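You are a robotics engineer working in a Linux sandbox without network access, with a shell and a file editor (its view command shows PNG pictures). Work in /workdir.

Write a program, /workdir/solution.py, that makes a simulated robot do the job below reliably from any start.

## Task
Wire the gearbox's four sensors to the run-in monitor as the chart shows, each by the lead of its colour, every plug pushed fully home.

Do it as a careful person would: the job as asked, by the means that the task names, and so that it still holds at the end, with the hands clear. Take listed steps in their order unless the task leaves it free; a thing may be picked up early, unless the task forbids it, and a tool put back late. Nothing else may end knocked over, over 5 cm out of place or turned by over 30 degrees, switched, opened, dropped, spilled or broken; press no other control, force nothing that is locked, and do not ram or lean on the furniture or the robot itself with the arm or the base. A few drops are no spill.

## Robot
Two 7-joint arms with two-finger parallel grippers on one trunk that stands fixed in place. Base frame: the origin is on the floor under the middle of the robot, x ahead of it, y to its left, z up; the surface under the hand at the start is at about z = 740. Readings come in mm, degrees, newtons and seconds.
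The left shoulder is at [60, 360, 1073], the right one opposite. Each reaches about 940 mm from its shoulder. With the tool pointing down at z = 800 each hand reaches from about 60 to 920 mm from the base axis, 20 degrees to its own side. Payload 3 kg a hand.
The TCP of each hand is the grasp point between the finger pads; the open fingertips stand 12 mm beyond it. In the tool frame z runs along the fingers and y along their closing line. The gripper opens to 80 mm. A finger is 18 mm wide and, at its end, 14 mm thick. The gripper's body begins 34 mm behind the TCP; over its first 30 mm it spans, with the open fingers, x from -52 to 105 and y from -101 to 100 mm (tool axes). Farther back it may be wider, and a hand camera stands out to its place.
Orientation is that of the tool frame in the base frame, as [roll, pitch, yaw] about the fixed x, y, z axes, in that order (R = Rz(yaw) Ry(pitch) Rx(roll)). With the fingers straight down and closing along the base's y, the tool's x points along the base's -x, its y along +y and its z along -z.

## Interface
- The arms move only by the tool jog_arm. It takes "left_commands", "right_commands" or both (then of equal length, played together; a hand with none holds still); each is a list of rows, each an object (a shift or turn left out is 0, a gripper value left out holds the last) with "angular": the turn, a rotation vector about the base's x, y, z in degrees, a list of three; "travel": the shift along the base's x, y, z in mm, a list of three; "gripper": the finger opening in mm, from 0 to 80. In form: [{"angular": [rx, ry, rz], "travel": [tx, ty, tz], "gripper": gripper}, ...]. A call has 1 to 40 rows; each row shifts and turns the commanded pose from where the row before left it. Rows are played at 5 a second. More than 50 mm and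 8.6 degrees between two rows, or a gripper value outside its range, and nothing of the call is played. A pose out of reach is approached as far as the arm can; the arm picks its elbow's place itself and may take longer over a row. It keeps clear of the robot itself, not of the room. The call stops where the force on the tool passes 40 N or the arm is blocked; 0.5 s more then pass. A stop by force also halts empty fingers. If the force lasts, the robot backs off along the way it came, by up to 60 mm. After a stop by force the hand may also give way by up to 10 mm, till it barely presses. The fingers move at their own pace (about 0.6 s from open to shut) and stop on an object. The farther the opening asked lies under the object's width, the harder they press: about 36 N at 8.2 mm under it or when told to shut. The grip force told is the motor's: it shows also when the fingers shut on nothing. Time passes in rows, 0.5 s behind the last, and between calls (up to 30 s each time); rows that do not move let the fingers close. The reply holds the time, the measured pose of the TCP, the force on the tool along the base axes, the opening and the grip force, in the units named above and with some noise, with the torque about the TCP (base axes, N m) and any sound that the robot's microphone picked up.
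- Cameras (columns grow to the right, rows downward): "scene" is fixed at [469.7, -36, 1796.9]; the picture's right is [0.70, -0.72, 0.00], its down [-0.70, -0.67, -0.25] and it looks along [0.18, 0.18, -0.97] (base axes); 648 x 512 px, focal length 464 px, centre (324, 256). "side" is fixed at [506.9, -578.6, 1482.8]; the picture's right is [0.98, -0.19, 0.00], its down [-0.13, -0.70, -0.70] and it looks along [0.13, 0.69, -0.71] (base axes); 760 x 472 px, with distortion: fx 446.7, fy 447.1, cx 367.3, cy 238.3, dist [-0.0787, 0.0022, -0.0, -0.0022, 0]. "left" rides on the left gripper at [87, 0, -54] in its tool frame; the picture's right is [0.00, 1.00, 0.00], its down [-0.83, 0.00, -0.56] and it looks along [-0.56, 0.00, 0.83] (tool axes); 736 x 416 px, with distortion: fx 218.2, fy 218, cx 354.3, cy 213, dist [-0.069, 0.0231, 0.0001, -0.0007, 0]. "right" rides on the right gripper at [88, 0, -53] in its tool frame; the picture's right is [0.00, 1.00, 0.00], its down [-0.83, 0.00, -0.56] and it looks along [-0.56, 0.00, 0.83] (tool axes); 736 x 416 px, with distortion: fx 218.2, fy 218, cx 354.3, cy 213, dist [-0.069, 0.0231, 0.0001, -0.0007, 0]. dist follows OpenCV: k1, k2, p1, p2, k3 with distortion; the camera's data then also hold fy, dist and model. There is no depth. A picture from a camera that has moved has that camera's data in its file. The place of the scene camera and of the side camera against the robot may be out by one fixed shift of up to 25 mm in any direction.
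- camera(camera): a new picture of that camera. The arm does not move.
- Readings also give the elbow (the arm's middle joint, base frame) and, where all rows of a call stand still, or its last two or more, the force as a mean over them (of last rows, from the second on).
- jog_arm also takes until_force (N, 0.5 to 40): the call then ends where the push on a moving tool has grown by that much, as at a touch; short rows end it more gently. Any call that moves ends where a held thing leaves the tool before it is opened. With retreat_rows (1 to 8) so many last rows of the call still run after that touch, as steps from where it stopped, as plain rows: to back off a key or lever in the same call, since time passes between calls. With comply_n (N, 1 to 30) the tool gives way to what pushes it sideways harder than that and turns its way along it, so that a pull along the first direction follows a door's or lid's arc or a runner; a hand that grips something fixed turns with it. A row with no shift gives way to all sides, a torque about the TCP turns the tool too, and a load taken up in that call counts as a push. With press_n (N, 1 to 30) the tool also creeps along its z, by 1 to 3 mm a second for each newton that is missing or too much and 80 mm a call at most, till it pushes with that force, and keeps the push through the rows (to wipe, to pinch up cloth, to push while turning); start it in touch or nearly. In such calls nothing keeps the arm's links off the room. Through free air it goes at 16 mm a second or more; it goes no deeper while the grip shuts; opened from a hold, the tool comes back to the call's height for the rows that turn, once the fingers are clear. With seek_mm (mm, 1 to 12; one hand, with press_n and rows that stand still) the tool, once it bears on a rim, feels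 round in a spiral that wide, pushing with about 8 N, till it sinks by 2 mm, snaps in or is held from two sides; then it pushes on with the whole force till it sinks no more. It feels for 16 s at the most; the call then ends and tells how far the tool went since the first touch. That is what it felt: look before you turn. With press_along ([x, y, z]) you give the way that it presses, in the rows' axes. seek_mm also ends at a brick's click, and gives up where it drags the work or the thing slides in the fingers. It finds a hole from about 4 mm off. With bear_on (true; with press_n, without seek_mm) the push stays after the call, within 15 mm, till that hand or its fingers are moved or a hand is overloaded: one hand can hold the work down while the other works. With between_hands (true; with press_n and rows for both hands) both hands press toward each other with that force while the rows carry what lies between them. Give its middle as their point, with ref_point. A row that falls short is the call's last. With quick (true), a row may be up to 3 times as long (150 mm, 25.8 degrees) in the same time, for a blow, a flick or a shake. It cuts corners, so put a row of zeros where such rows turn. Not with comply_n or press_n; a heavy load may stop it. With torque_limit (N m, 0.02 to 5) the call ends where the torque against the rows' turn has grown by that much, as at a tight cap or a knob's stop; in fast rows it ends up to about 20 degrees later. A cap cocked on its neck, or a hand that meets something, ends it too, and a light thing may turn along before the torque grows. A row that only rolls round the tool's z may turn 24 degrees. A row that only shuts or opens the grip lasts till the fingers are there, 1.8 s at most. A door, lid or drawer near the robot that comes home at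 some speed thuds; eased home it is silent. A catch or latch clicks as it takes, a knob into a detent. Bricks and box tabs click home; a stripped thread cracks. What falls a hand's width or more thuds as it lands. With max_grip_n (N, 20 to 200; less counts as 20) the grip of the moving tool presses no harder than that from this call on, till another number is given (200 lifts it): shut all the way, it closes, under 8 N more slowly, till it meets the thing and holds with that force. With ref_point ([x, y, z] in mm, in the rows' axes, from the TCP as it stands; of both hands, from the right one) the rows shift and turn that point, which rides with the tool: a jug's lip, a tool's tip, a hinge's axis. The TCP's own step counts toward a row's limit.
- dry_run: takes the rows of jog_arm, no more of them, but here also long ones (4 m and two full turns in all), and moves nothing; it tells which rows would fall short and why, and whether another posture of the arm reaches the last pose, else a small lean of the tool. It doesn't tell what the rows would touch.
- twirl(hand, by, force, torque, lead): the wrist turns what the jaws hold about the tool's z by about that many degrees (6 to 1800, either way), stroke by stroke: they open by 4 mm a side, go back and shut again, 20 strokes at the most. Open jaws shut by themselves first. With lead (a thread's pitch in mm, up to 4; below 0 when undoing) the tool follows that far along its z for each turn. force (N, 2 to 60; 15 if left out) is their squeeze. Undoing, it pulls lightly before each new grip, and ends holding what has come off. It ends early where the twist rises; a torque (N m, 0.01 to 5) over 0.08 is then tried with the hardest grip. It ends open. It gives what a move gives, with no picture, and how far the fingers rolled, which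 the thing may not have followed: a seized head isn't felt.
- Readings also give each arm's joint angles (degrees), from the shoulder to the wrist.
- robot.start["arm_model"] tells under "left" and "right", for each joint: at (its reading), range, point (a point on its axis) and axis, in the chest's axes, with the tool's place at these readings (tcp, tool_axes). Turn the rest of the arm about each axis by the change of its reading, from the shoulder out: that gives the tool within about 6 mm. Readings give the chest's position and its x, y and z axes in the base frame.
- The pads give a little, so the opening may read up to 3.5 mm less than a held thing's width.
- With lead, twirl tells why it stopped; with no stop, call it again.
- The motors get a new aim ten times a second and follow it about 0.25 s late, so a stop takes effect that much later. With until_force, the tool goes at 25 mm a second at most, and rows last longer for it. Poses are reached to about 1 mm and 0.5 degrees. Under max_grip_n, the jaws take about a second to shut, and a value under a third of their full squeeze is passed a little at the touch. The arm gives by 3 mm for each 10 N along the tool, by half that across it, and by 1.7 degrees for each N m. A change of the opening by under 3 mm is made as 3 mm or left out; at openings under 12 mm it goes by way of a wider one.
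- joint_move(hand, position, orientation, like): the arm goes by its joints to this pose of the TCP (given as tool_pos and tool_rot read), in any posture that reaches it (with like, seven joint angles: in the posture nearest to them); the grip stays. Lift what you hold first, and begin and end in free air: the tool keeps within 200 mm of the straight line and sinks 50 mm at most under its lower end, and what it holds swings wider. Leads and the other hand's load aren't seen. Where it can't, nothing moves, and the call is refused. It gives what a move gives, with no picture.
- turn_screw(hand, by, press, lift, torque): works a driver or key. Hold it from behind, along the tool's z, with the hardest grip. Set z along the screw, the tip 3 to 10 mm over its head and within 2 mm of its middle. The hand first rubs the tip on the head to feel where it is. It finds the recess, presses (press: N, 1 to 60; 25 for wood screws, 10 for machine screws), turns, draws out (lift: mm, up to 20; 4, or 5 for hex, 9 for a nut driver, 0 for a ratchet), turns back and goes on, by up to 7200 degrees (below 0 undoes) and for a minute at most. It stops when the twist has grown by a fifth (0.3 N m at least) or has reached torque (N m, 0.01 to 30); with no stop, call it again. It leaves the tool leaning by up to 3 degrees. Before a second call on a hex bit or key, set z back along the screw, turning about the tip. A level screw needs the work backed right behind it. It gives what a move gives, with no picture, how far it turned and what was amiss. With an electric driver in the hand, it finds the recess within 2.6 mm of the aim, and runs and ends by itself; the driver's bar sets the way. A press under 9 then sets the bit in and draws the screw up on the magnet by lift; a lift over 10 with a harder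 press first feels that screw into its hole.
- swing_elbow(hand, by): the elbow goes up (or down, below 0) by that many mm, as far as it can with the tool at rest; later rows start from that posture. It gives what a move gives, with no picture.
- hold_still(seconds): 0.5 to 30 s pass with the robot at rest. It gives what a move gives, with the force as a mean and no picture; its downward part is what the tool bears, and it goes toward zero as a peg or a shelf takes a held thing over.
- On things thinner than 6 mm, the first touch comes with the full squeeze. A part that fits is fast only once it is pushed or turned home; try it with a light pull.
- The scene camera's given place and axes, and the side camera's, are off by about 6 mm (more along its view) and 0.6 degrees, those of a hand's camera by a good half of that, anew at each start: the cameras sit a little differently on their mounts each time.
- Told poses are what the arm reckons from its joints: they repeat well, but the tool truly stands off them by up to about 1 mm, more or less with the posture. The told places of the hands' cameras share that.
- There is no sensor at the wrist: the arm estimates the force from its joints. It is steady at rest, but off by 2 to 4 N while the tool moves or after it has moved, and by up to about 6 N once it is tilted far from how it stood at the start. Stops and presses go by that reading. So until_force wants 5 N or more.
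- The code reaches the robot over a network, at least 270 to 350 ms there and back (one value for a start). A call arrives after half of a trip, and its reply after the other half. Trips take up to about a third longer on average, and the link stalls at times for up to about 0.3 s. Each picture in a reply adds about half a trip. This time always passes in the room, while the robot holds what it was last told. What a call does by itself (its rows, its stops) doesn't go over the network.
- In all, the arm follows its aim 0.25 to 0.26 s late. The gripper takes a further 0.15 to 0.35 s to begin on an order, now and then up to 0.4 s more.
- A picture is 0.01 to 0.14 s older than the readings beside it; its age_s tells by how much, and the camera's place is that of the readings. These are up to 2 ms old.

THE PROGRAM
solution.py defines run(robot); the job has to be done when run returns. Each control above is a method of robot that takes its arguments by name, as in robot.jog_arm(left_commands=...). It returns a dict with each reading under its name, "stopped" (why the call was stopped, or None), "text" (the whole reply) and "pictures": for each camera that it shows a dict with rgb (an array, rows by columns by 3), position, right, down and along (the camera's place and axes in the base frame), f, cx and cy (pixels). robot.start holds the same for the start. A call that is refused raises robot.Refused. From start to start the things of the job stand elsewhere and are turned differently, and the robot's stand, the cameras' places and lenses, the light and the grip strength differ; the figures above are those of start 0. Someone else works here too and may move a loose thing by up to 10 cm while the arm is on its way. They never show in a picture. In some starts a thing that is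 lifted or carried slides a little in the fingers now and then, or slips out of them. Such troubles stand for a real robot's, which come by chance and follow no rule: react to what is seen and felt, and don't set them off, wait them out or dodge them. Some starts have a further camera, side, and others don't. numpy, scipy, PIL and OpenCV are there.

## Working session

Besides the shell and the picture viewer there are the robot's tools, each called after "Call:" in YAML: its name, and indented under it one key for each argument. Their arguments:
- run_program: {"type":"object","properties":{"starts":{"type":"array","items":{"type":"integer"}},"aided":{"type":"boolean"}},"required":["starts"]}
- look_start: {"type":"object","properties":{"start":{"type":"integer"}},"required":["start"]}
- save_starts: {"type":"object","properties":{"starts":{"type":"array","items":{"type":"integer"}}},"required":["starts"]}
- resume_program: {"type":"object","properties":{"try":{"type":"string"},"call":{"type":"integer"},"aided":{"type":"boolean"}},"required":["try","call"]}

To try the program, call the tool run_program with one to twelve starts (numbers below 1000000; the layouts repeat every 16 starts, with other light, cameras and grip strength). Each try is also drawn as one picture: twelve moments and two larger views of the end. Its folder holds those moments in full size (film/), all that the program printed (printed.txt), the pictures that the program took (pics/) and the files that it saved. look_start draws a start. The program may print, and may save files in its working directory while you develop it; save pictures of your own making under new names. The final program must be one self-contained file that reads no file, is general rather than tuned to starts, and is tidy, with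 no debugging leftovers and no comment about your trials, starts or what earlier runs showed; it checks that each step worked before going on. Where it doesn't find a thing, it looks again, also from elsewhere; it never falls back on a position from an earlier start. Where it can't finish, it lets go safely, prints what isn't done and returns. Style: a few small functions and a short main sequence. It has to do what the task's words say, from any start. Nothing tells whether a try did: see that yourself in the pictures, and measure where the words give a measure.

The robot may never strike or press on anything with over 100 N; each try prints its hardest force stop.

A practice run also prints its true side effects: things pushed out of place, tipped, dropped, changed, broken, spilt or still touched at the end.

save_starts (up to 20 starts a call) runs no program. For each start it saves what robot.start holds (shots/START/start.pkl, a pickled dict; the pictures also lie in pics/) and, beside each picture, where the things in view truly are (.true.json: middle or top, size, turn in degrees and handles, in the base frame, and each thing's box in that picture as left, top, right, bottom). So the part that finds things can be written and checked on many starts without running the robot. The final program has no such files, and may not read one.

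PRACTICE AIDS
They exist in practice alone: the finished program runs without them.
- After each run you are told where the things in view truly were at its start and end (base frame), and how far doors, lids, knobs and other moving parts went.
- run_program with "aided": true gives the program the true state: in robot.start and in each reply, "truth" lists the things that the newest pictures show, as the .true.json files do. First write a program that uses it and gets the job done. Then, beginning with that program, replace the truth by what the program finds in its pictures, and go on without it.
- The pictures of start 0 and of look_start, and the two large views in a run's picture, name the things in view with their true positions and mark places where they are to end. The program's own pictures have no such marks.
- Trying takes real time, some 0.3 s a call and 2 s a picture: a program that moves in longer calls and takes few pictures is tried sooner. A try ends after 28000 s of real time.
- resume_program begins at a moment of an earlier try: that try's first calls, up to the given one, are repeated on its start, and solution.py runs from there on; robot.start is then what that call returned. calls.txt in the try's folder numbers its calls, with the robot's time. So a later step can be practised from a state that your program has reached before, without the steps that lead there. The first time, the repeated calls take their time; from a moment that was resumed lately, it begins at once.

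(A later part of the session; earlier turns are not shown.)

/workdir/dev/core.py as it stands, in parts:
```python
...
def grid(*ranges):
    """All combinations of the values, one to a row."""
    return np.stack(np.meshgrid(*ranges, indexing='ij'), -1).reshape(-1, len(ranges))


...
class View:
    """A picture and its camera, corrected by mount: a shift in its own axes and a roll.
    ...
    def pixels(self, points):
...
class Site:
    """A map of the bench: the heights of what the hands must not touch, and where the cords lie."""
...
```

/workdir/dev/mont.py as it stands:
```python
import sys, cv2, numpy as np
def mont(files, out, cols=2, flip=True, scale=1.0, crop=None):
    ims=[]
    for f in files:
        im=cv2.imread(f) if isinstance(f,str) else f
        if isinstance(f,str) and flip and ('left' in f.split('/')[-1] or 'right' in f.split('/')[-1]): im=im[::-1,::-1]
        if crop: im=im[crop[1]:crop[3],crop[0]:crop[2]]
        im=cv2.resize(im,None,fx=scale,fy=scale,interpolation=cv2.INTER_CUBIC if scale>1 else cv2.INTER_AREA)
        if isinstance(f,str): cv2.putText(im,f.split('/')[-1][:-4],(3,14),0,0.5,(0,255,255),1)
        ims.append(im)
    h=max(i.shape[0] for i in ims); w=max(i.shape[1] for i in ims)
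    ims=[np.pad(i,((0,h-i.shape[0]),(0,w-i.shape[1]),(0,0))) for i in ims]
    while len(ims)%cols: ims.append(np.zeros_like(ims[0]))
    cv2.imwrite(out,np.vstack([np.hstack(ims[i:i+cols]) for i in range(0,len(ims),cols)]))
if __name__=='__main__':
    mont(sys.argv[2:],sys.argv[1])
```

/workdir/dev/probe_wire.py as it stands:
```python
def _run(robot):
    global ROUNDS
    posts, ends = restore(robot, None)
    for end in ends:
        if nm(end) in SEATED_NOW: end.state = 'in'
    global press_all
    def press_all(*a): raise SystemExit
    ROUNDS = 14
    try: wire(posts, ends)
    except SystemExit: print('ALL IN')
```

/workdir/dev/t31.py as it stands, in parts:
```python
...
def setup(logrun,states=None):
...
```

```bash
cd /workdir; cat dev/p1.py
```

```text
"""Wire the gearbox's four sensors to the run-in monitor as the chart shows.

Lengths are in mm and angles in degrees.  A hand's pose is [x, y, z, yaw, tilt]: at yaw 0
its camera is on the robot's side, and a tilt swings the fingers forward, away from the camera.
"""
import contextlib
import copy
import functools
import itertools
from dataclasses import dataclass
from types import SimpleNamespace

import cv2
import numpy as np
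from scipy import ndimage, optimize
from scipy.spatial.transform import Rotation

UP = np.array([0.0, 0.0, 1.0])
OUTWARD = {'left': 1, 'right': -1}
COLOURS = {'red': (1, 0.7), 'yellow': (41, 0.78), 'green': (134, 0.55), 'blue': (224, 0.64)}

# A plug, measured from its middle toward its pin: parts as ((along, radius), (along, radius)).
BODY = ((-14.5, 7.25), (8.0, 7.25))
BOOT = ((-25.0, 3.0), (-14.5, 4.8))
SEATED, PIN_TIP, PLUG_RADIUS = 14.7, 25.5, 7.5

BENCH = 740.0
SOCKET_HEIGHT = 45.0
OPEN, RELEASE, HELD_WIDTH, EMPTY = 80.0, 24.0, 12.9, 0.8      # openings of the fingers
ON_CORD = 40            # a grasp this far behind a plug's middle is on its cord
HOVER, LOOKOUT = 60.0, 270.0      # heights for a look at one plug and at the whole bench
LEAD_LENGTH, LEAD_REACH = 560.0, 490.0      # plug to plug when straight; socket to plug without dragging
MOVE_COST, HOPELESS = 12.0, 60.0
ROUNDS = 45

# Postures that leave the joints room to carry a plug to its socket: near the shoulder, and farther out.
SHOULDER, NEAR_SHOULDER = (60, 360), 525
NEAR_JOINTS, FAR_JOINTS = [105, 32, -105, 130, 25, 68, 0], [0, 0, 0, 125, 0, 65, 0]

# The chart leans behind the units: its middle in the gearbox's axes, its lean and the length of its coloured lines.
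CHART_MIDDLE, CHART_LEAN, CHART_LINE = (286, -155, 243), 20.0, 187


class Trouble(Exception):
    """A step did not work."""


def retry(step, choices):
    """The result of the step with the first of the choices that lets it work."""
    for choice in choices[:-1]:
        try:
            return step(choice)
        except Trouble as trouble:
            print(f'Trying again: {trouble}')
    return step(choices[-1])


# ---------------------------------------------------------------- geometry

def way(yaw):
    """The level unit vector with this heading."""
    return np.array([np.cos(np.radians(yaw)), np.sin(np.radians(yaw)), 0.0])


def wrap(angle):
    return (angle + 180) % 360 - 180


def tool_axes(yaw, tilt):
    return Rotation.from_euler('ZY', [yaw, 180 - tilt], degrees=True).as_matrix()


def pose_of(point, yaw, tilt):
    return np.array([*point, yaw, tilt], float)


def raised(pose, by):
    return pose + [0, 0, by, 0, 0]


def grid(*ranges):
    """All combinations of the values, one to a row."""
    return np.stack(np.meshgrid(*ranges, indexing='ij'), -1).reshape(-1, len(ranges))


def climb(score, start, step):
    """The local maximum of score near start, and its value."""
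    simplex = np.asarray(start, float) + np.vstack([np.zeros(len(step)), np.diag(step)])
    best = optimize.minimize(lambda x: -score(x), start, method='Nelder-Mead',
                             options={'initial_simplex': simplex, 'xatol': 0.03, 'fatol': 1e-4})
    return best.x, -best.fun


# ---------------------------------------------------------------- cameras

class View:
    """A picture and its camera, corrected by mount: a shift in its own axes and a roll.

    Colours are judged against the bench's; if it isn't given, the picture must look down on the bench.
    """

    def __init__(self, picture, mount=(0, 0, 0, 0), bench=None):
        told = Rotation.from_matrix([picture['right'], picture['down'], picture['along']]).as_matrix()
        self.place = picture['position'] + np.asarray(mount[:3], float) @ told
        self.axes = Rotation.from_euler('z', mount[3], degrees=True).as_matrix() @ told
        self.focal = np.array([picture['f'], picture.get('fy', picture['f'])])
        self.centre = np.array([picture['cx'], picture['cy']])
        self.dist = picture.get('dist', np.zeros(5))
        self.rgb = np.asarray(picture['rgb'], np.float32)
        height, width = self.rgb.shape[:2]
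        near = self.rgb[height // 6:height // 2, width // 4:3 * width // 4]
        self.bench = np.median(near, (0, 1)) + 1 if bench is None else bench

    def pixels(self, points):
        x, y, depth = np.moveaxis((points - self.place) @ self.axes.T, -1, 0)
        x, y = (np.clip(c / np.maximum(depth, 1e-3), -4, 4) for c in (x, y))
        k1, k2, p1, p2, k3 = self.dist
        r2 = x * x + y * y
        gain = 1 + r2 * (k1 + r2 * (k2 + r2 * k3))
        bent = np.stack([x * gain + 2 * p1 * x * y + p2 * (r2 + 2 * x * x),
                         y * gain + 2 * p2 * x * y + p1 * (r2 + 2 * y * y)], -1)
        return bent * self.focal + self.centre

    def faces(self, points):
        """Which points lie before the camera, in or near its picture."""
        x, y, depth = np.moveaxis((points - self.place) @ self.axes.T, -1, 0)
        return np.hypot(x, y) < 2.3 * depth

    def read(self, layer, points):
        """The values of a picture-sized layer where the points are seen."""
        return sample(layer, self.pixels(points))

    def grey(self, blur):
        return cv2.GaussianBlur(np.sqrt(self.rgb.mean(2)), (0, 0), blur)


def sample(layer, pixels):
    if layer.ndim == 3:
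        return np.stack([sample(layer[..., c], pixels) for c in range(layer.shape[2])], -1)
    return ndimage.map_coordinates(layer, [pixels[..., 1], pixels[..., 0]], order=1)


def edge_normals(edges, inside):
    """Unit normals, pointing away from inside, of edges given as (edge, point along it, pixel)."""
    along = edges[:, -1] - edges[:, 0]
    normals = along[:, ::-1] * [1, -1] / np.linalg.norm(along, axis=1, keepdims=True)
    return (normals * np.sign(((edges.mean(1) - inside) * normals).sum(1))[:, None])[:, None]


def pad_edges():
    """Points along the outline of the two open black finger pads, in the tool frame."""
    near, far, top, tip, inner, outer = 8.9, -10.3, -3.6, 10.25, OPEN / 2 + 2.5, OPEN / 2 + 9.35
    corners = np.array([[near, inner, tip], [near, outer, tip], [near, outer, top],
                        [far, outer, top], [far, inner, top]])
    t = np.linspace(0.15, 0.85, 8)[:, None]
    edges = corners[:-1, None] * (1 - t) + corners[1:, None] * t
    return np.concatenate([edges, edges * [1, -1, 1]])


def fit_mount(shots):
    """How a hand camera sits on its mount, from (picture, tcp, tool axes) with open fingers."""
    seen = []
    for picture, tcp, axes in shots:
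        view = View(picture)
        points = tcp + pad_edges() @ axes.T
        outline = view.pixels(points)
        inside = outline.reshape(2, -1, 2).mean(1).repeat(4, 0)
        seen.append((view, view.grey(1.0), points, edge_normals(outline, inside)))

    def contrast(shift, roll=0.0):
        total = 0
        for view, grey, points, normals in seen:
            local = (points - view.place) @ view.axes.T - np.asarray(shift)[..., None, None, :]
            local = local @ Rotation.from_euler('z', roll, degrees=True).as_matrix().T
            outline = view.pixels(view.place + local @ view.axes)
            step = sample(grey, outline + normals) - sample(grey, outline - normals)
            total = total + np.tanh(step / 3).mean((-1, -2))
        return total / len(seen)

    shifts = grid(np.arange(-12, 12.1, 1), np.arange(-12, 12.1, 1), np.arange(-12, 12.1, 2))
    start = shifts[contrast(shifts).argmax()]
    mount, fit = climb(lambda m: contrast(m[:3], m[3]), [*start, 0], [0.7, 0.7, 1.0, 0.3])
    if fit < 0.3:
        raise Trouble('the finger pads are not seen')
    return mount


# ---------------------------------------------------------------- arms

class Arm:
    def __init__(self, robot, side):
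        self.robot, self.side = robot, side
        self.reply = robot.start
        self.mount = np.zeros(4)
        self.bench = None
        self.taken_at = None        # while it holds something: the pose in which it took it

    def call(self, control, **arguments):
        try:
            return getattr(self.robot, control)(**arguments)
        except self.robot.Refused as refusal:
            raise Trouble(f'{control} is refused: {refusal}') from refusal

    def reading(self, name):
        return np.array(self.reply[f'{self.side}_{name}'], float)

    def axes(self):
        return Rotation.from_euler('xyz', self.reading('tool_rot'), degrees=True).as_matrix()

    def pose(self):
        x_axis, y_axis, z_axis = self.axes().T
        yaw, tilt = np.degrees(np.arctan2([-y_axis[0], -x_axis[2]], [y_axis[1], -z_axis[2]]))
        return pose_of(self.reading('tool_pos'), yaw, tilt)

    def rows(self, poses, step, turn):
        """Rows that lead through the poses, at most step mm and turn degrees each."""
        here, axes, rows = self.pose(), self.axes(), []
        for goal in poses:
            change = goal - here
            count = int(max(np.linalg.norm(change[:3]) / step, np.linalg.norm(change[3:]) / turn)) + 1
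            for k in range(1, count + 1):
                turned = tool_axes(*(here + change * k / count)[3:])
                rows.append({'travel': (change[:3] / count).tolist(),
                             'angular': Rotation.from_matrix(turned @ axes.T).as_rotvec(degrees=True).tolist()})
                axes = turned
            here = goal
        return rows

    def jog(self, rows, **options):
        self.reply = self.call('jog_arm', **{f'{self.side}_commands': rows}, **options)
        return self.reply

    def move(self, *poses, grip=None, step=35.0):
        """Go through the poses.  With a lead in the fingers, stop where it pulls."""
        rows = self.rows(poses, step, 7.5) + [{}, {}]
        if grip is not None:
            rows[0]['gripper'] = grip
        guard = {} if self.taken_at is None else {'until_force': 12}
        for first in range(0, len(rows), 40):
            reply = self.jog(rows[first:first + 40], **guard)
            if reply['stopped'] or 'out of reach' in reply['text']:
                raise Trouble(f"the {self.side} arm {reply['stopped'] or 'cannot reach its goal'}")

    def feel(self, goal, step=2.5):
        """Go slowly to the goal, or till something is touched.  Returns the distance left."""
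        rows = self.rows([goal], step, 3.0) + [{}]
        for first in range(0, len(rows), 40):
            if self.jog(rows[first:first + 40], until_force=10)['stopped']:
                break
        return np.linalg.norm((self.pose() - goal)[:3])

    def grip(self, opening):
        self.jog([{'gripper': float(opening)}, {}, {}])
        self.taken_at = None if opening else self.pose()
        return self.reading('width')

    def unwind(self, pose):
        """Go to a pose in free air by the joints, in an easy posture."""
        turn = Rotation.from_matrix(tool_axes(*pose[3:])).as_euler('xyz', degrees=True)
        near = np.linalg.norm(pose[:2] * [1, OUTWARD[self.side]] - SHOULDER) < NEAR_SHOULDER
        self.reply = self.call('joint_move', hand=self.side, position=pose[:3].tolist(), orientation=turn.tolist(),
                               like=NEAR_JOINTS if near else FAR_JOINTS)

    def reaches(self, *poses):
        rows = next(rows for scale in (1, 1.5, 2, 4) if len(rows := self.rows(poses, 45 * scale, 8 * scale)) <= 40)
        return 'fall short' not in self.call('dry_run', **{f'{self.side}_commands': rows})['text']

    def picture(self):
        return self.call('camera', camera=self.side)['pictures'][self.side]

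    def look(self):
        return View(self.picture(), self.mount, self.bench)

    def calibrate(self, x):
        """Measure the camera's mount on the finger pads, seen against the bench this far ahead."""
        shots = []
        for y in (330, 260, 190):
            self.move(pose_of([x, y * OUTWARD[self.side], 1020], 0, -20), grip=OPEN)
            shots.append((self.picture(), self.reading('tool_pos'), self.axes()))
        self.mount = fit_mount(shots)


# ---------------------------------------------------------------- gearbox and monitor

@dataclass(eq=False)
class Unit:
    """A box with a row of four sockets.  Its own axes: into it, to the left, up from the bench."""
    name: str
    pitch: float
    blocks: list            # (front, back, middle, half width, height); the first is the housing
    tilts: tuple            # tilts of the hand that let it push a plug home here
    labels: tuple           # depth and height of the sockets' labels, and how much larger the chart prints them
    origin: np.ndarray = None
    yaw: float = 0.0

    def at(self, local):
        return self.origin + np.asarray(local, float) @ np.array([way(self.yaw), way(self.yaw + 90), UP])


@dataclass(eq=False)
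class End:
    """One end of a lead, the socket it belongs in and the arm that serves that socket."""
    colour: str
    arm: Arm
    unit: Unit
    index: int              # of the socket, from the left
    state: str = 'loose'    # then 'in' its socket, then pressed 'home'
    plug: 'Plug' = None     # where it was last seen lying
    partner: 'End' = None
    failures: np.ndarray = 0.0      # a penalty for each kind of grasp
    gap: float = 0.0        # how far it was last seen short of home
    laid_at: tuple = ()     # the places it was moved to
    pulled_at: tuple = ()   # the places where its cord was taken
    drags: int = 0
    presses: int = 0

    def at(self, local):
        """A point given from the mouth of the socket."""
        return self.unit.at(np.add(local, [0, (1.5 - self.index) * self.unit.pitch, SOCKET_HEIGHT]))

    def __str__(self):
        return f'{self.colour} plug for socket {self.index + 1} of the {self.unit.name}'


def new_units():
    bosses = [(0, 25, middle, 13, 58) for middle in (90, 30, -30, -90)]
    gearbox = Unit('gearbox', 60.0, [(25, 125, 0, 121, 122), (19, 131, 0, 130, 93), (0, 150, 0, 149, 15),
                                     (60, 90, 0, 157, 65), (52, 98, 0, 24, 168), (63, 87, 0, 108, 132),
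                                     *bosses], (10, 20, 30), (22, 104.5, 2.22))
    monitor = Unit('monitor', 52.0, [(0, 128, 0, 115, 118), (8, 120, 0, 132, 8)], (30,), (0, 72.5, 1.48))
    return gearbox, monitor


def find_housing(unit, view):
    """Place the unit roughly by its top and front: the gearbox's are blue, the monitor's pale and dark."""
    front, back, _, half, height = unit.blocks[0]
    red, green, blue = np.moveaxis(view.rgb / view.bench, -1, 0)
    if unit.name == 'gearbox':
        top = face = (blue > 1.25 * green) & (blue > 1.6 * red)
    else:
        top, face = red > min(1.25, 250 / view.bench[0]), red + green + blue < 1.65
    cell = 4.0
    xs, ys = np.arange(400, 1000, cell), np.arange(-650, 750, cell)
    origins = grid(xs, ys, [BENCH]).reshape(len(xs), len(ys), 3)

    def count(mask, depth, up, size):
        seen = view.read(mask.astype(float), origins + [depth, 0, up])
        return ndimage.uniform_filter(seen, size, mode='constant') * np.prod(size)

    inner = (np.array([back - front, 2 * half]) // cell).astype(int)
    inside, wider = (count(top, (front + back) / 2, height, size) for size in (inner, inner + 12))
    fit = inside / inner.prod() - (wider - inside) / ((inner + 12).prod() - inner.prod())
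    fit *= np.mean([count(face, front, up, (1, inner[1])) for up in (20, 30, 60, 75, 85)], 0) / inner[1]
    if fit.max() < 0.25:
        raise Trouble(f'the {unit.name} is not seen')
    unit.origin, unit.yaw = origins.reshape(-1, 3)[fit.argmax()], 0.0


def hole_fit(view, grey, centres, yaw):
    """How much each centre on an upright face looks like a dark hole in a lighter ring."""
    offsets = grid(np.arange(-4.2, 4.3, 0.7), np.arange(-4.2, 4.3, 0.7))
    offsets = offsets[np.hypot(*offsets.T) < 4.3]
    pattern = np.tanh((np.hypot(*offsets.T) - 3.1) / 0.7)
    pattern = (pattern - pattern.mean()) / pattern.std()
    seen = view.read(grey, centres[..., None, :] + offsets @ [way(yaw + 90), UP])
    return (seen * pattern).mean(-1) / (seen.std(-1) + 0.1)


def find_sockets(unit, view, reach):
    """Fit the row of sockets within reach mm of where the unit is thought to be."""
    grey = view.grey(0.6)

    def fit(shifts, turn):
        row = np.outer((1.5 - np.arange(4)) * unit.pitch, way(unit.yaw + turn + 90))
        centres = unit.origin + SOCKET_HEIGHT * UP + np.asarray(shifts)[..., None, :] + row
        return hole_fit(view, grey, centres, unit.yaw + turn)

    span = np.linspace(-reach, reach, 23)
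    shifts = grid(span, span, [-2, 0, 2])
    scores = np.array([fit(shifts, turn).mean(-1) for turn in (-4, 0, 4)])
    starts = [[*shifts[k], 4 * t - 4] for t, k in enumerate(scores.argmax(1))]
    best, _ = max((climb(lambda x: fit(x[:3], x[3]).mean(), start, [1, 1, 1, 1]) for start in starts),
                  key=lambda found: found[1])
    each = np.sort(fit(best[:3], best[3]))
    if each[1] < 0.6 or each[0] < 0.2 or abs(best[2]) > 6:
        raise Trouble(f'the sockets of the {unit.name} are not seen')
    unit.origin, unit.yaw = unit.origin + best[:3], unit.yaw + best[3]


def locate(arm, unit, place):
    """Find a unit from above this place, then measure its sockets from two nearer ones."""
    arm.move(pose_of([place[0], place[1] * OUTWARD[arm.side], 1060], 0, 15), grip=OPEN)
    overview = View(arm.picture(), arm.mount)
    arm.bench = overview.bench
    find_housing(unit, overview)
    for spot, reach in (([-95, 0, 115], 22), ([-45, 0, 90], 3)):
        arm.move(pose_of(unit.at(spot), unit.yaw, 30))
        find_sockets(unit, arm.look(), reach)
    arm.move(pose_of(unit.at([-95, 0, 150]), unit.yaw, 20))
```

```bash
cd /workdir; cat dev/p2.py; cat dev/t24.py; cat dev/t30.py; ls runs/046_start135 runs/046_start135/pics | head -40
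```

```text
# ---------------------------------------------------------------- seeing plugs

def unit_mask(view, ends):
    """Where the units and the plugs in them are seen: the gearbox is blue, one socket brass."""
    def box(*spans):
        return grid(*(np.linspace(*span, 12) for span in spans))

    boxes = [unit.at(box([front - 2, back], [middle - half - 2, middle + half + 2], [10 if front else 30, height + 2]))
             for unit in {end.unit for end in ends} for front, back, middle, half, height in unit.blocks if height > 20]
    boxes += [end.at(box([-42, 0], [-10, 10], [-9, 9])) for end in ends if end.state != 'loose']
    mask = np.zeros(view.rgb.shape[:2], np.uint8)
    for points in boxes:
        if (ahead := view.faces(points)).any():
            cv2.fillConvexPoly(mask, cv2.convexHull(view.pixels(points[ahead]).astype(np.int32)), 1)
    return mask > 0


class Sight:
    """How plainly each pixel shows a lead's colour, and where other leads or the ends' units may hide it."""

    def __init__(self, view, colour, ends=()):
        hue, strength = COLOURS[colour]
        hues, saturation, self.light = cv2.split(cv2.cvtColor(view.rgb / view.bench, cv2.COLOR_RGB2HSV))
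        vivid = saturation * self.light / (self.light + 0.1)
        near = np.clip((28 - np.abs(wrap(hues - hue))) / 10, 0, 1)
        units = unit_mask(view, ends)
        self.view = view
        self.layer = near * np.clip((vivid - 0.08) / (strength - 0.16), 0, 1) * ~units
        self.hidden = units | ndimage.binary_dilation((vivid > 0.3) & (near == 0)) & (self.layer < 0.7)
        self.maybe = np.maximum(self.layer, 0.4 * self.hidden)


def outline_distance(view, centre, axis, part, pixels):
    """How far the pixels lie outside the outline of a round part of a plug."""
    side = np.cross(UP, axis)
    angles = np.arange(12) * np.pi / 6
    ring = np.outer(np.cos(angles), side) + np.outer(np.sin(angles), np.cross(axis, side))
    rims = np.concatenate([centre + along * axis + radius * ring for along, radius in part])
    corners = cv2.convexHull(view.pixels(rims).astype(np.float32))[:, 0]
    edges = np.roll(corners, -1, 0) - corners
    normals = edges[:, ::-1] * [1, -1] / (np.linalg.norm(edges, axis=1, keepdims=True) + 1e-9)
    return (pixels @ normals.T - (corners * normals).sum(1)).max(-1)


def plug_match(sight, place):
    """A function that tells, from 0 to 1, how well a plug near this place explains the picture."""
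    view = sight.view
    column, row = view.pixels(place)
    reach = 38 * view.focal[0] / np.linalg.norm(place - view.place)
    height, width = sight.layer.shape
    pixels = grid(np.arange(max(int(column - reach), 0), min(int(column + reach), width)),
                  np.arange(max(int(row - reach), 0), min(int(row + reach), height)))
    seen, hidden = (layer[pixels[:, 1], pixels[:, 0]] for layer in (sight.layer, sight.hidden))

    def match(centre, axis):
        outside = outline_distance(view, centre, axis, BODY, pixels)
        body = np.clip(0.5 - outside / 1.5, 0, 1)
        weight = np.clip(4 - outside, 0, 1) * np.where(hidden, 0.2, 1)
        if (view.place - centre) @ axis < BODY[0][0]:
            weight = weight * np.clip(outline_distance(view, centre, axis, BOOT, pixels), 0, 1)
        return 2 * (weight * body * seen).sum() / ((weight * (body ** 2 + seen ** 2)).sum() + 1e-6)

    return match


@dataclass(eq=False)
class Plug:
    centre: np.ndarray
    heading: float
    fit: float = 0.0


def fit_lying(sight, plug):
    """The plug on the bench that best explains the picture, starting from a guess."""
    match = plug_match(sight, plug.centre)
    (x, y, heading), fit = climb(lambda p: match(np.array([p[0], p[1], plug.centre[2]]), way(p[2])),
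                                 [*plug.centre[:2], plug.heading], [3, 3, 10])
    return Plug(np.array([x, y, plug.centre[2]]), wrap(heading), fit)


def about(sight, layer, centre, headings, along, across):
    """A layer's values on a level grid round the centre, for each heading."""
    offsets = grid(along, across) @ np.array([[way(h), way(h + 90)] for h in headings])
    return sight.view.read(layer, centre + offsets).reshape(len(headings), len(along), len(across))


def runs_on(sight, centre, headings):
    """From 0 to 2, how much of the colour is seen where a plug has its black boot and its bare pin."""
    return sum(about(sight, sight.layer, centre, headings, along, np.arange(-6, 7, 2)).max(2).mean(1)
               for along in ([-19, -21], [14, 18, 22, 26]))


def likeness(sight, centre, headings):
    """For each heading, how much a coloured body, a black boot and a cord are seen in line."""
    def at(layer, along, across):
        return about(sight, layer, centre, headings, along, across)

    body = at(sight.maybe, [-11, -7, -3, 1, 5], [-4, 0, 4]).mean((1, 2))
    beside = at(sight.layer, [-11, -3, 5], [-12, 12]).mean((1, 2))
    cord = at(sight.layer, [-30, -35, -40], np.arange(-8, 9, 2)).max(2).mean(1)
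    boot = at(sight.light, [-18, -20, -22], [0]).mean((1, 2)) / (np.median(at(sight.light, [-20], [-14, 14])) + 0.01)
    return body - beside / 2 - 0.3 * runs_on(sight, centre, headings) + 0.4 * cord + 0.4 * np.clip(1 - boot, 0, 1)


def guess_lying(sight, spot):
    """The likeliest plug whose body is seen at this spot; its fit is its likeness."""
    headings = np.arange(-180, 180, 15)
    guesses = [(likeness(sight, spot + shift, headings), spot + shift) for shift in grid([-5, 0, 5], [-5, 0, 5], [0])]
    scores, centre = max(guesses, key=lambda guess: guess[0].max())
    return Plug(centre, headings[scores.argmax()], scores.max())


def confirm_lying(sight, guess):
    """The guess fitted to the picture, either way round; its fit is low if it is only a stretch of cord."""
    plug = fit_lying(sight, guess)
    turned = Plug(plug.centre + sum(BODY[k][0] for k in (0, 1)) * way(plug.heading), wrap(plug.heading + 180), plug.fit)
    plug = max(plug, turned, key=lambda plug: likeness(sight, plug.centre, [plug.heading])[0])
    strayed = np.linalg.norm(plug.centre - guess.centre) > 16
    return Plug(plug.centre, plug.heading, plug.fit - 0.25 * runs_on(sight, plug.centre, [plug.heading])[0] - strayed)


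def cord_offset(sight, spot, heading):
    """The sideways shift from a spot on the bench to the cord that runs past it with this heading."""
    across = np.arange(-15.0, 16.0)
    seen = ndimage.gaussian_filter1d(about(sight, sight.layer, spot, [heading], [-3, 0, 3], across)[0].mean(0), 1.5)
    if seen.max() < 0.3:
        raise Trouble('the cord is not lying as it was seen')
    return across[seen.argmax()] * way(heading + 90)


def gap_of(view, end):
    """How far the plug seen in this end's socket is short of home; None if there is none."""
    match, axis = plug_match(Sight(view, end.colour), end.at([-24, 0, 0])), way(end.unit.yaw)
    (gap, aside), fit = climb(lambda p: match(end.at([-SEATED - p[0], p[1], 1]), axis), [2, 0], [3, 1])
    return gap if fit > 0.75 and -6 < gap < 14 and abs(aside) < 6 else None


# ---------------------------------------------------------------- the bench map

def hand_points(opening):
    """Points on the parts of the hand that can meet something, in the tool frame."""
    fingers = [grid(np.linspace(-9, 9, 5), side * (opening / 2 + np.linspace(0, thick, 5)), [z])
               for z, thick in ((12, 14), (0, 16), (-15, 21), (-30, 26)) for side in (-1, 1)]
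    body = [grid([x], np.linspace(-101, 101, 26), [z])
            for x, z in ((-20, -34), (0, -34), (20, -34), (-31, -55), (31, -55), (-31, -100), (31, -100))]
    cameras = [grid([x], np.linspace(-24, 24, 7), [z])
               for x, z in ((-28, -45), (-40, -45), (-52, -45), (-52, -82), (50, -62), (74, -63), (81, -54),
                            (88, -43), (95, -48), (103, -52), (110, -57), (96, -79))]
    wrist = [np.array([60 * way(angle) + z * UP for angle in range(0, 360, 15)]) for z in (-130, -200)]
    return np.concatenate(fingers + body + cameras + wrist)


def placed(poses, opening):
    """The hand's points at each of these poses."""
    poses = np.asarray(poses)
    axes = np.array([tool_axes(*pose[3:]).T for pose in poses])
    return poses[:, None, :3] + hand_points(opening) @ axes


class Site:
    """A map of the bench: the heights of what the hands must not touch, and where the cords lie."""
    CELL = 2.0

    def __init__(self, ends):
        units = {end.unit for end in ends}
        self.middle = np.mean([unit.origin for unit in units], 0)
        self.level = self.middle[2]
        self.corner = self.middle[:2] - [400, 620]
        self.heights = np.zeros((330, 620), np.float32)
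        self.cords = {}
        for unit in units:
            for front, back, centre, half, height in [*unit.blocks, (120, 300, 0, 600, 150)]:
                self.add(unit.at(grid([front - 4, back + 4], [centre - half - 4, centre + half + 4], [0])), height + 4)
        self.heights = self.plus(seated=[end for end in ends if end.state != 'loose']).heights

    def cells(self, points):
        index = np.rint((points[..., :2] - self.corner) / self.CELL).astype(int)
        return tuple(np.clip(index[..., k], 0, self.heights.shape[k] - 1) for k in (0, 1))

    def points(self, height):
        rows, columns = self.heights.shape
        flat = grid(np.arange(rows), np.arange(columns)) * self.CELL + self.corner
        return np.c_[flat, np.full(len(flat), self.level + height)].reshape(rows, columns, 3)

    def add(self, corners, height):
        outline = cv2.convexHull(np.stack(self.cells(corners)[::-1], -1).astype(np.int32))
        block = cv2.fillConvexPoly(np.zeros_like(self.heights), outline, float(height))
        self.heights = np.maximum(self.heights, block)

    def plus(self, lying=(), seated=(), margin=0):
        """A copy with these plugs lying about, these ends plugged in, and everything grown by a margin."""
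        site = copy.copy(self)
        for plug in lying:
            frame = [way(plug.heading), way(plug.heading + 90)]
            site.add(plug.centre + grid([-24, 25], [-9, 9]) @ frame, 2 * PLUG_RADIUS + 1)
        for end in seated:
            site.add(end.at(grid([-58, 0], [-9, 9], [0])), SOCKET_HEIGHT + 9)
        if margin:
            site.heights = ndimage.maximum_filter(site.heights, int(2 * margin / self.CELL) + 1) + margin
        return site

    def among(self, ends, *without):
        """A copy with all loose plugs on it but those of the given ends."""
        return self.plus(lying=[end.plug for end in ends if end.plug and end not in without])

    def clearance(self, points):
        """How far the lowest of each set of points is above what is under it."""
        return (points[..., 2] - self.level - self.heights[self.cells(points)]).min(-1)

    def other_cords(self, *colours):
        return np.max([cords for other, cords in self.cords.items() if other not in colours], 0)


def peaks(layer, least, apart):
    """The cells of a map's high spots, the highest first."""
    layer, cells = layer.copy(), []
    while len(cells) < 80 and layer.max() > least:
        row, column = np.unravel_index(layer.argmax(), layer.shape)
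        cv2.circle(layer, (int(column), int(row)), round(apart / Site.CELL), 0.0, -1)
        cells.append((row, column))
    return cells


def find_plugs(site, views, ends, colour):
    """The plugs of this colour seen lying on the bench, the surest first.  Maps its cord as well."""
    points = site.points(PLUG_RADIUS - 1)
    nearest = np.argmin([np.linalg.norm(points - view.place, axis=-1) for view in views], 0)
    sights = [Sight(view, colour, ends) for view in views]
    seen = np.choose(nearest, [cv2.remap(sight.layer, sight.view.pixels(points).astype(np.float32), None,
                                         cv2.INTER_LINEAR) for sight in sights])
    site.cords[colour] = seen = seen * (cv2.blur(seen, (31, 31)) < 0.35)
    cells = peaks(cv2.GaussianBlur(seen, (0, 0), 2.5) * (site.heights < 60), 0.22, 22)
    guesses = [(guess_lying(sights[nearest[cell]], points[cell] + UP), sights[nearest[cell]]) for cell in cells]
    plugs = []
    for guess, sight in sorted(guesses, key=lambda guess: -guess[0].fit)[:5]:
        plug = confirm_lying(sight, guess)
        if plug.fit > 0.74 and all(np.linalg.norm(plug.centre - other.centre) > 12 for other in plugs):
            plugs.append(plug)
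    return sorted(plugs, key=lambda plug: -plug.fit)


def trace_cord(site, colour, start):
    """Points along a cord, a finger's width apart, in order from the end near start."""
    points = site.points(PLUG_RADIUS)
    spots = [points[cell] for cell in peaks(cv2.GaussianBlur(site.cords[colour], (0, 0), 1.0), 0.2, 14)]
    chain = [start]
    while spots:
        distances = np.linalg.norm((spots - chain[-1])[:, :2], axis=1)
        if distances.min() > 90:
            break
        chain.append(spots.pop(distances.argmin()))
    return np.array(chain)
import pickle,sys,cv2,numpy as np
sys.path.insert(0,'dev')
from mont import mont
ims=[]
for a in sys.argv[1:]:
    run,*ns=a.split(':'); log=pickle.load(open(f'runs/{run}/log.pkl','rb'))
    for n in ns:
        im=np.ascontiguousarray(np.asarray(log[int(n)]['pic']['rgb'])[:,100:620]); cv2.putText(im,f"{run[-7:]}:{n} {log[int(n)]['tag']}",(5,20),0,.6,(255,255,0),1); ims.append(im)
ims+=[ims[0]*0]*(-len(ims)%3)
cv2.imwrite('v/a.png',np.vstack([np.hstack(ims[i:i+3]) for i in range(0,len(ims),3)])[...,::-1])
import sys,cv2,numpy as np,glob
ims=[]
for a in sys.argv[1:]:
    run,*ns=a.split(':')
    for n in ns:
        im=cv2.imread(glob.glob(f'runs/{run}/pics/{int(n):03d}_*.png')[0])[:,100:620].copy(); cv2.putText(im,f"{run[-8:]}:{n}",(5,20),0,.6,(0,255,255),1); ims.append(im)
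ims+=[ims[0]*0]*(-len(ims)%3)
cv2.imwrite('v/a.png',np.vstack([np.hstack(ims[i:i+3]) for i in range(0,len(ims),3)]))
runs/046_start135:
calls.txt
detail.txt
film
film.png
log.pkl
pics
printed.txt
solution.py
states.pkl

runs/046_start135/pics:
000_left.json
000_left.png
000_right.json
000_right.png
000_scene.json
000_scene.png
000_side.json
000_side.png
002_right.json
002_right.png
005_right.json
005_right.png
007_right.json
007_right.png
010_left.json
010_left.png
012_left.json
012_left.png
014_left.json
014_left.png
017_left.json
017_left.png
019_left.json
019_left.png
022_left.json
022_left.png
027_right.json
027_right.png
```

```bash
cd /workdir; python3 dev/t24.py 046_start135:17:18:21:22:23:24:25:28:29
```

```text
(no output)
```

View /workdir/v/a.png

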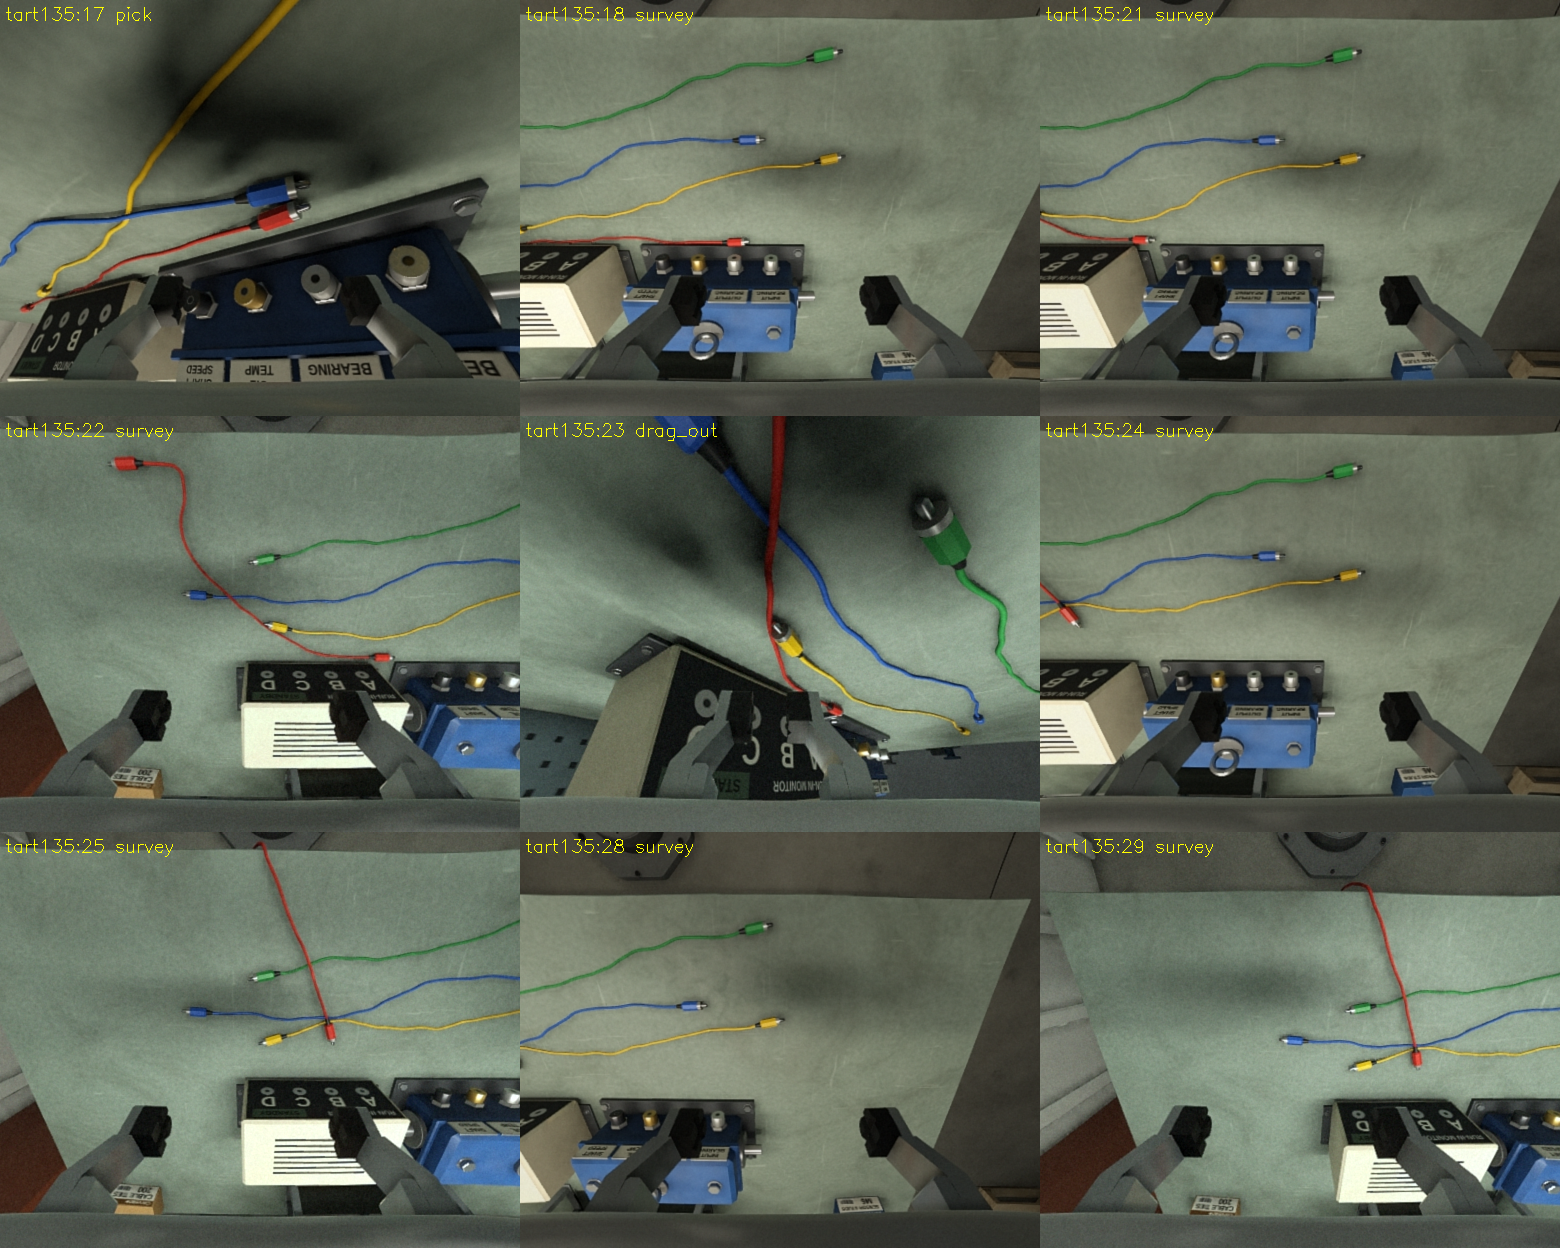

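```bash
cd /workdir; cat dev/t31.py | head -60; cat dev/dbg.py | head -150; cat dev/mkwire.sh; cat dev/mkprobe.py
```

```text
import sys,pickle,json,cv2,glob,numpy as np
sys.path.insert(0,'dev')
from core import *
np.set_printoptions(suppress=True,precision=1,linewidth=170)
def load(run,n):
    f=glob.glob(f'runs/{run}/pics/{n:03d}_*.png')[0]; j=json.load(open(f[:-3]+'json')); j={k:(np.array(v) if isinstance(v,list) else v) for k,v in j.items()}
    j['rgb']=cv2.imread(f)[...,::-1]; return j
def setup(logrun,states=None):
    log=pickle.load(open(f'runs/{logrun}/log.pkl','rb')); st=pickle.load(open(f'runs/{logrun}/states.pkl','rb'))[0]
    mounts={l['side']:l['mount'] for l in log if l['bench'] is not None}
    units=dict(zip(OUTWARD,new_units())); ends=[]
    arms={s:SimpleNamespace(side=s) for s in OUTWARD}
    for d in st[2]:
        u=units[d['side']]; u.origin,u.yaw=d['unit']; ends.append(End(d['colour'],arms[d['side']],u,d['index']))
    for a,b in zip(ends[::2],ends[1::2]): a.partner,b.partner=b,a
    return ends,mounts,log
def see(ends,views):
    site=Site(ends)
    for colour in COLOURS:
        loose=[e for e in ends if e.colour==colour and e.state=='loose']
        plugs=sorted(find_plugs(site,views,ends,colour)[:len(loose)],key=lambda p:-p.centre[1])
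        if len(plugs)==1 and len(loose)==2 and plugs[0].centre[1]<site.middle[1]: loose.reverse()
        for e in ends:
            if e.colour==colour: e.plug=dict(zip(loose,plugs)).get(e)
    return site
def nm(e): return e.colour[0]+e.unit.name[0]
if __name__=='__main__':
    ends,mounts,log=setup('039_start108')
    for views in ([View(load('038_start108',57),mounts['left']),View(load('038_start108',58),mounts['right'])],[View(log[15]['pic'],mounts['left']),View(log[16]['pic'],mounts['right'])]):
        site=see(ends,views)
        print([nm(e) for e in ends]); print(np.array([effort(site,ends,e) for e in ends]))
        print(np.array([[harm(site,ends,a,b) for b in ends] for a in ends]))
        e,a=next_step(site,ends); print(nm(e),a, ends[0].plug)


# ======== development logging
import pickle, time, inspect as _inspect
np.set_printoptions(suppress=True, precision=1, linewidth=170)
LOG = []; TRUTH = [None]; DETAIL = open('detail.txt', 'w'); STEPS = []
def D(*a):
    print(*a, file=DETAIL, flush=True)
def _picture(self):
    r = self.robot.camera(camera=self.side); TRUTH[0] = r.get('truth')
    pic = r['pictures'][self.side]
    tag = [f.function for f in _inspect.stack()[1:5] if f.function not in ('look', 'wrapped')][0]
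    LOG.append(dict(tag=tag, side=self.side, pic=pic, tcp=self.reading('tool_pos'), axes=self.axes(), mount=self.mount.copy(), bench=self.bench, truth=r.get('truth'), n=len(LOG), joints=self.reading('joint angles')))
    return pic
Arm.picture = _picture
_jog = Arm.jog
def _j(self, rows, **o):
    if 'seek_mm' in o and TRUTH[0] is not None:
        self.picture(); LOG[-1].update(tag='ready'); ts = [t for t in TRUTH[0] if 'plug' in t['name']]
        t = min(ts, key=lambda t: np.linalg.norm(t['centre'] - self.pose()[:3])) if ts else None
        D(f'   ready pic{len(LOG) - 1}', t and (t['centre'] - self.pose()[:3], t['centre'], t.get('tilt')), self.reading('joint angles').round().astype(int).tolist())
    r = _jog(self, rows, **o)
    if r.get('heard') or (r['stopped']) or 'seek_mm' in o or 'out of reach' in r['text']:
        extra = [l for l in r['text'].split('\n') if not l.startswith(('left_', 'right_', 'chest', 'time', 'stops so', 'left joints', 'right joints'))]
        extra = [e.split('; the commanded pose')[0].replace('the force on the tool', 'force').replace(f' ({self.side} hand)', '').replace(f'the {self.side} tool went since the first touch:', 'went').replace('it sank and bears again, or is held from two sides', 'sank').replace('changed by as much as was asked', 'rose')[:130] for e in extra]
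        D('     jog', self.side[0], r['time'], o.get('seek_mm') and 'seek' or o.get('until_force'), self.pose(), self.reading('wrist_force'), self.reading('width'), extra)
    return r
Arm.jog = _j
_un = Arm.unwind
def _u(self, pose):
    a = self.reading('joint angles').round().astype(int).tolist(); _un(self, pose); pass
    if np.abs(a)[::2].max() > 150 or self.reply['stopped']: D('   unwind', self.side, a, self.reading('joint angles').round().astype(int).tolist(), self.reply['stopped'])
Arm.unwind = _u
def spy(name, after):
    f = globals()[name]
    def wrapped(*a, **k):
        r = f(*a, **k); after(r, *a, **k); return r
    globals()[name] = wrapped
def rel(end, p): return str(((p - end.unit.origin)[:2] * [1, OUTWARD[end.arm.side]]).round().astype(int).tolist()).replace(' ', '')
def nm(e): return e.colour[0] + e.unit.name[0]
spy('survey', lambda r, posts, ends, shift: D(f't={max(a.reply["time"] for a, _ in posts)} pic{len(LOG) - 2}', ' '.join(nm(x) + (f'{rel(x, x.plug.centre)}{x.plug.heading:.0f}' if x.plug else ':' + x.state) for x in ends if x.state == 'loose')))
spy('next_step', lambda r, site, ends: (D('  ->', r[1], nm(r[0])), STEPS.append(nm(r[0]) + ('' if r[1] == 'plug' else ':' + r[1]))))
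spy('cheapest_grasp', lambda k, arm, site, plug, costs: D('   grasp', None if k is None else (grasp_kinds().poses[k].tolist(), round(float(costs[k]), 1))))
spy('pick', lambda h, site, ends, end, f: (D('   hold', h.offset, h.fit_to_plug, end.arm.reading('width')), h.fit_to_plug or not f or STEPS.append('m')))
spy('cord_grasp', lambda r, site, arms, chain, c: D('   cord', r[0].side, r[1], round(r[3]), len(chain)))
spy('cord_offset', lambda r, *a: D(f'   offset pic{len(LOG) - 1}', r))
spy('drag_out', lambda r, site, posts, ends, end: D('   dragged', [a.pose() for a, _ in posts if a.pose()[2] < 900]))
spy('plug_in', lambda r, *a: r or (D('   NOT IN'), STEPS.append('nosnap')))
spy('press_home', lambda r, site, end: STEPS.append('P' if end.presses == 1 else nm(end) + ':press'))
spy('inspect', lambda r, posts, ends, shift: D(f'   inspect pic{len(LOG) - 2}', ' '.join(f'{nm(e)}:{e.gap:.1f}' for e in ends if e.state != 'loose')))
spy('lay_down', lambda r, site, ends, end, hold: D('   laid', rel(end, end.arm.pose()[:3]), end.arm.pose()[2:]))
spy('read_chart', lambda r, posts, shift: D('   chart', [(e.colour, e.index) for e in r], posts[0][0].reading('joint angles')))
_rf = rise_free
def rise_free(arm, site):
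    yaw = arm.pose()[3]; _rf(arm, site)
    if abs(wrap(arm.pose()[3] - yaw)) > 5: D('   UNHOOKED', arm.pose()); STEPS.append('hook')
_ns = next_step
def next_step(site, ends):
    STATES.append((len(LOG) - 2, {c: v.astype(np.float16) for c, v in site.cords.items()}, [dict(colour=e.colour, side=e.arm.side, unit=(e.unit.origin, e.unit.yaw), index=e.index, state=e.state, plug=e.plug and (e.plug.centre, e.plug.heading), failures=e.failures, laid_at=e.laid_at, drags=e.drags) for e in ends]))
    return _ns(site, ends)
STATES = []
_Ti = Trouble.__init__
def _ti(self, *a): _Ti(self, *a); D('   TROUBLE', str(a[0])[:110]); STEPS.append('T')
Trouble.__init__ = _ti
_run = run; _print = print
def print(*a, **k):
    if 'file' in k or not str(a[0]).startswith('Trying'): _print(*a, **k)
def run(robot):
    try: _run(robot)
    finally:
        pickle.dump(LOG, open('log.pkl', 'wb')); pickle.dump(STATES, open('states.pkl', 'wb')); print(' '.join(STEPS))
cd /workdir; sh dev/build.sh; python3 dev/mkprobe.py $1 $2 >> solution.py; echo "SEATED_NOW = '$3'.split()" >> solution.py; cat dev/probe_wire.py >> solution.py
import sys,pickle,numpy as np
run=sys.argv[1]
log=pickle.load(open(f'runs/{run}/log.pkl','rb')); st=[s for s in pickle.load(open(f'runs/{run}/states.pkl','rb')) if len(sys.argv)<3 or s[0]<=int(sys.argv[2])][-1]
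cam={l['side']:(l['mount'].tolist(),np.asarray(l['bench']).tolist()) for l in log if l['bench'] is not None}
ends=[(d['colour'],d['side'],d['unit'][0].tolist(),float(d['unit'][1]),int(d['index']),d['state']) for d in st[2]]
print(f'''
def restore(robot, state='home'):
    posts = [(Arm(robot, side), unit) for side, unit in zip(OUTWARD, new_units())]; ends = []
    for arm, _ in posts: arm.mount, arm.bench = (np.array(v, np.float32) for v in {cam!r}[arm.side])
    for colour, side, origin, yaw, index, was in {ends!r}:
        arm, unit = posts[side == 'right']; unit.origin, unit.yaw = np.array(origin), yaw
        ends.append(End(colour, arm, unit, index, state or was))
    for a, b in zip(ends[::2], ends[1::2]): a.partner, b.partner = b, a
    return posts, ends
''')
```

```bash
cd /workdir; cat dev/probe_wire.py; cat > dev/t32.py <<'E'
import sys,pickle,numpy as np,cv2
sys.path.insert(0,'dev')
from t31 import *
# bird's-eye views of the bench around the rig, from the first survey
ims=[]
for a in sys.argv[1:]:
    run,n=a.split(':'); n=int(n)
    ends,mounts,log=setup(run); site=Site(ends)
    views=[View(log[n+k]['pic'],log[n+k]['mount']) for k in (0,1)]
    xs=np.arange(200,-500,-2.); ys=np.arange(800,-800,-2.)
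    pts=(site.middle+grid(xs,ys,[0])).reshape(len(xs),len(ys),3)
    near=np.argmin([np.linalg.norm(pts-v.place,axis=-1) for v in views],0)
    im=np.choose(near[...,None],[cv2.remap(v.rgb,v.pixels(pts).astype(np.float32),None,cv2.INTER_LINEAR) for v in views]).astype(np.uint8)[...,::-1].copy()
    for x in (0,-290,-350,-400): cv2.line(im,(0,int((200-x)/2)),(20,int((200-x)/2)),(0,255,255)); cv2.putText(im,str(x),(22,int((200-x)/2)+4),0,.4,(0,255,255))
    for y in range(-700,701,100): cv2.line(im,(int((800-y)/2),340),(int((800-y)/2),350),(0,255,255)); cv2.putText(im,str(y),(int((800-y)/2)-14,336),0,.35,(0,255,255))
    cv2.putText(im,f'{a} {site.middle.round()}',(5,15),0,.5,(0,255,255))
    ims.append(im)
ims+=[ims[0]*0]*(len(ims)%2)
cv2.imwrite('v/a.png',np.vstack([np.hstack(ims[i:i+2]) for i in range(0,len(ims),2)]))
E
python3 dev/t32.py 046_start135:15 046_start135:28 046_start120:15 046_start126:15 046_start132:15 045_start112:15 046_start130:15 046_start127:15
```

```text
def _run(robot):
    global ROUNDS
    posts, ends = restore(robot, None)
    for end in ends:
        if nm(end) in SEATED_NOW: end.state = 'in'
    global press_all
    def press_all(*a): raise SystemExit
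    ROUNDS = 14
    try: wire(posts, ends)
    except SystemExit: print('ALL IN')
```

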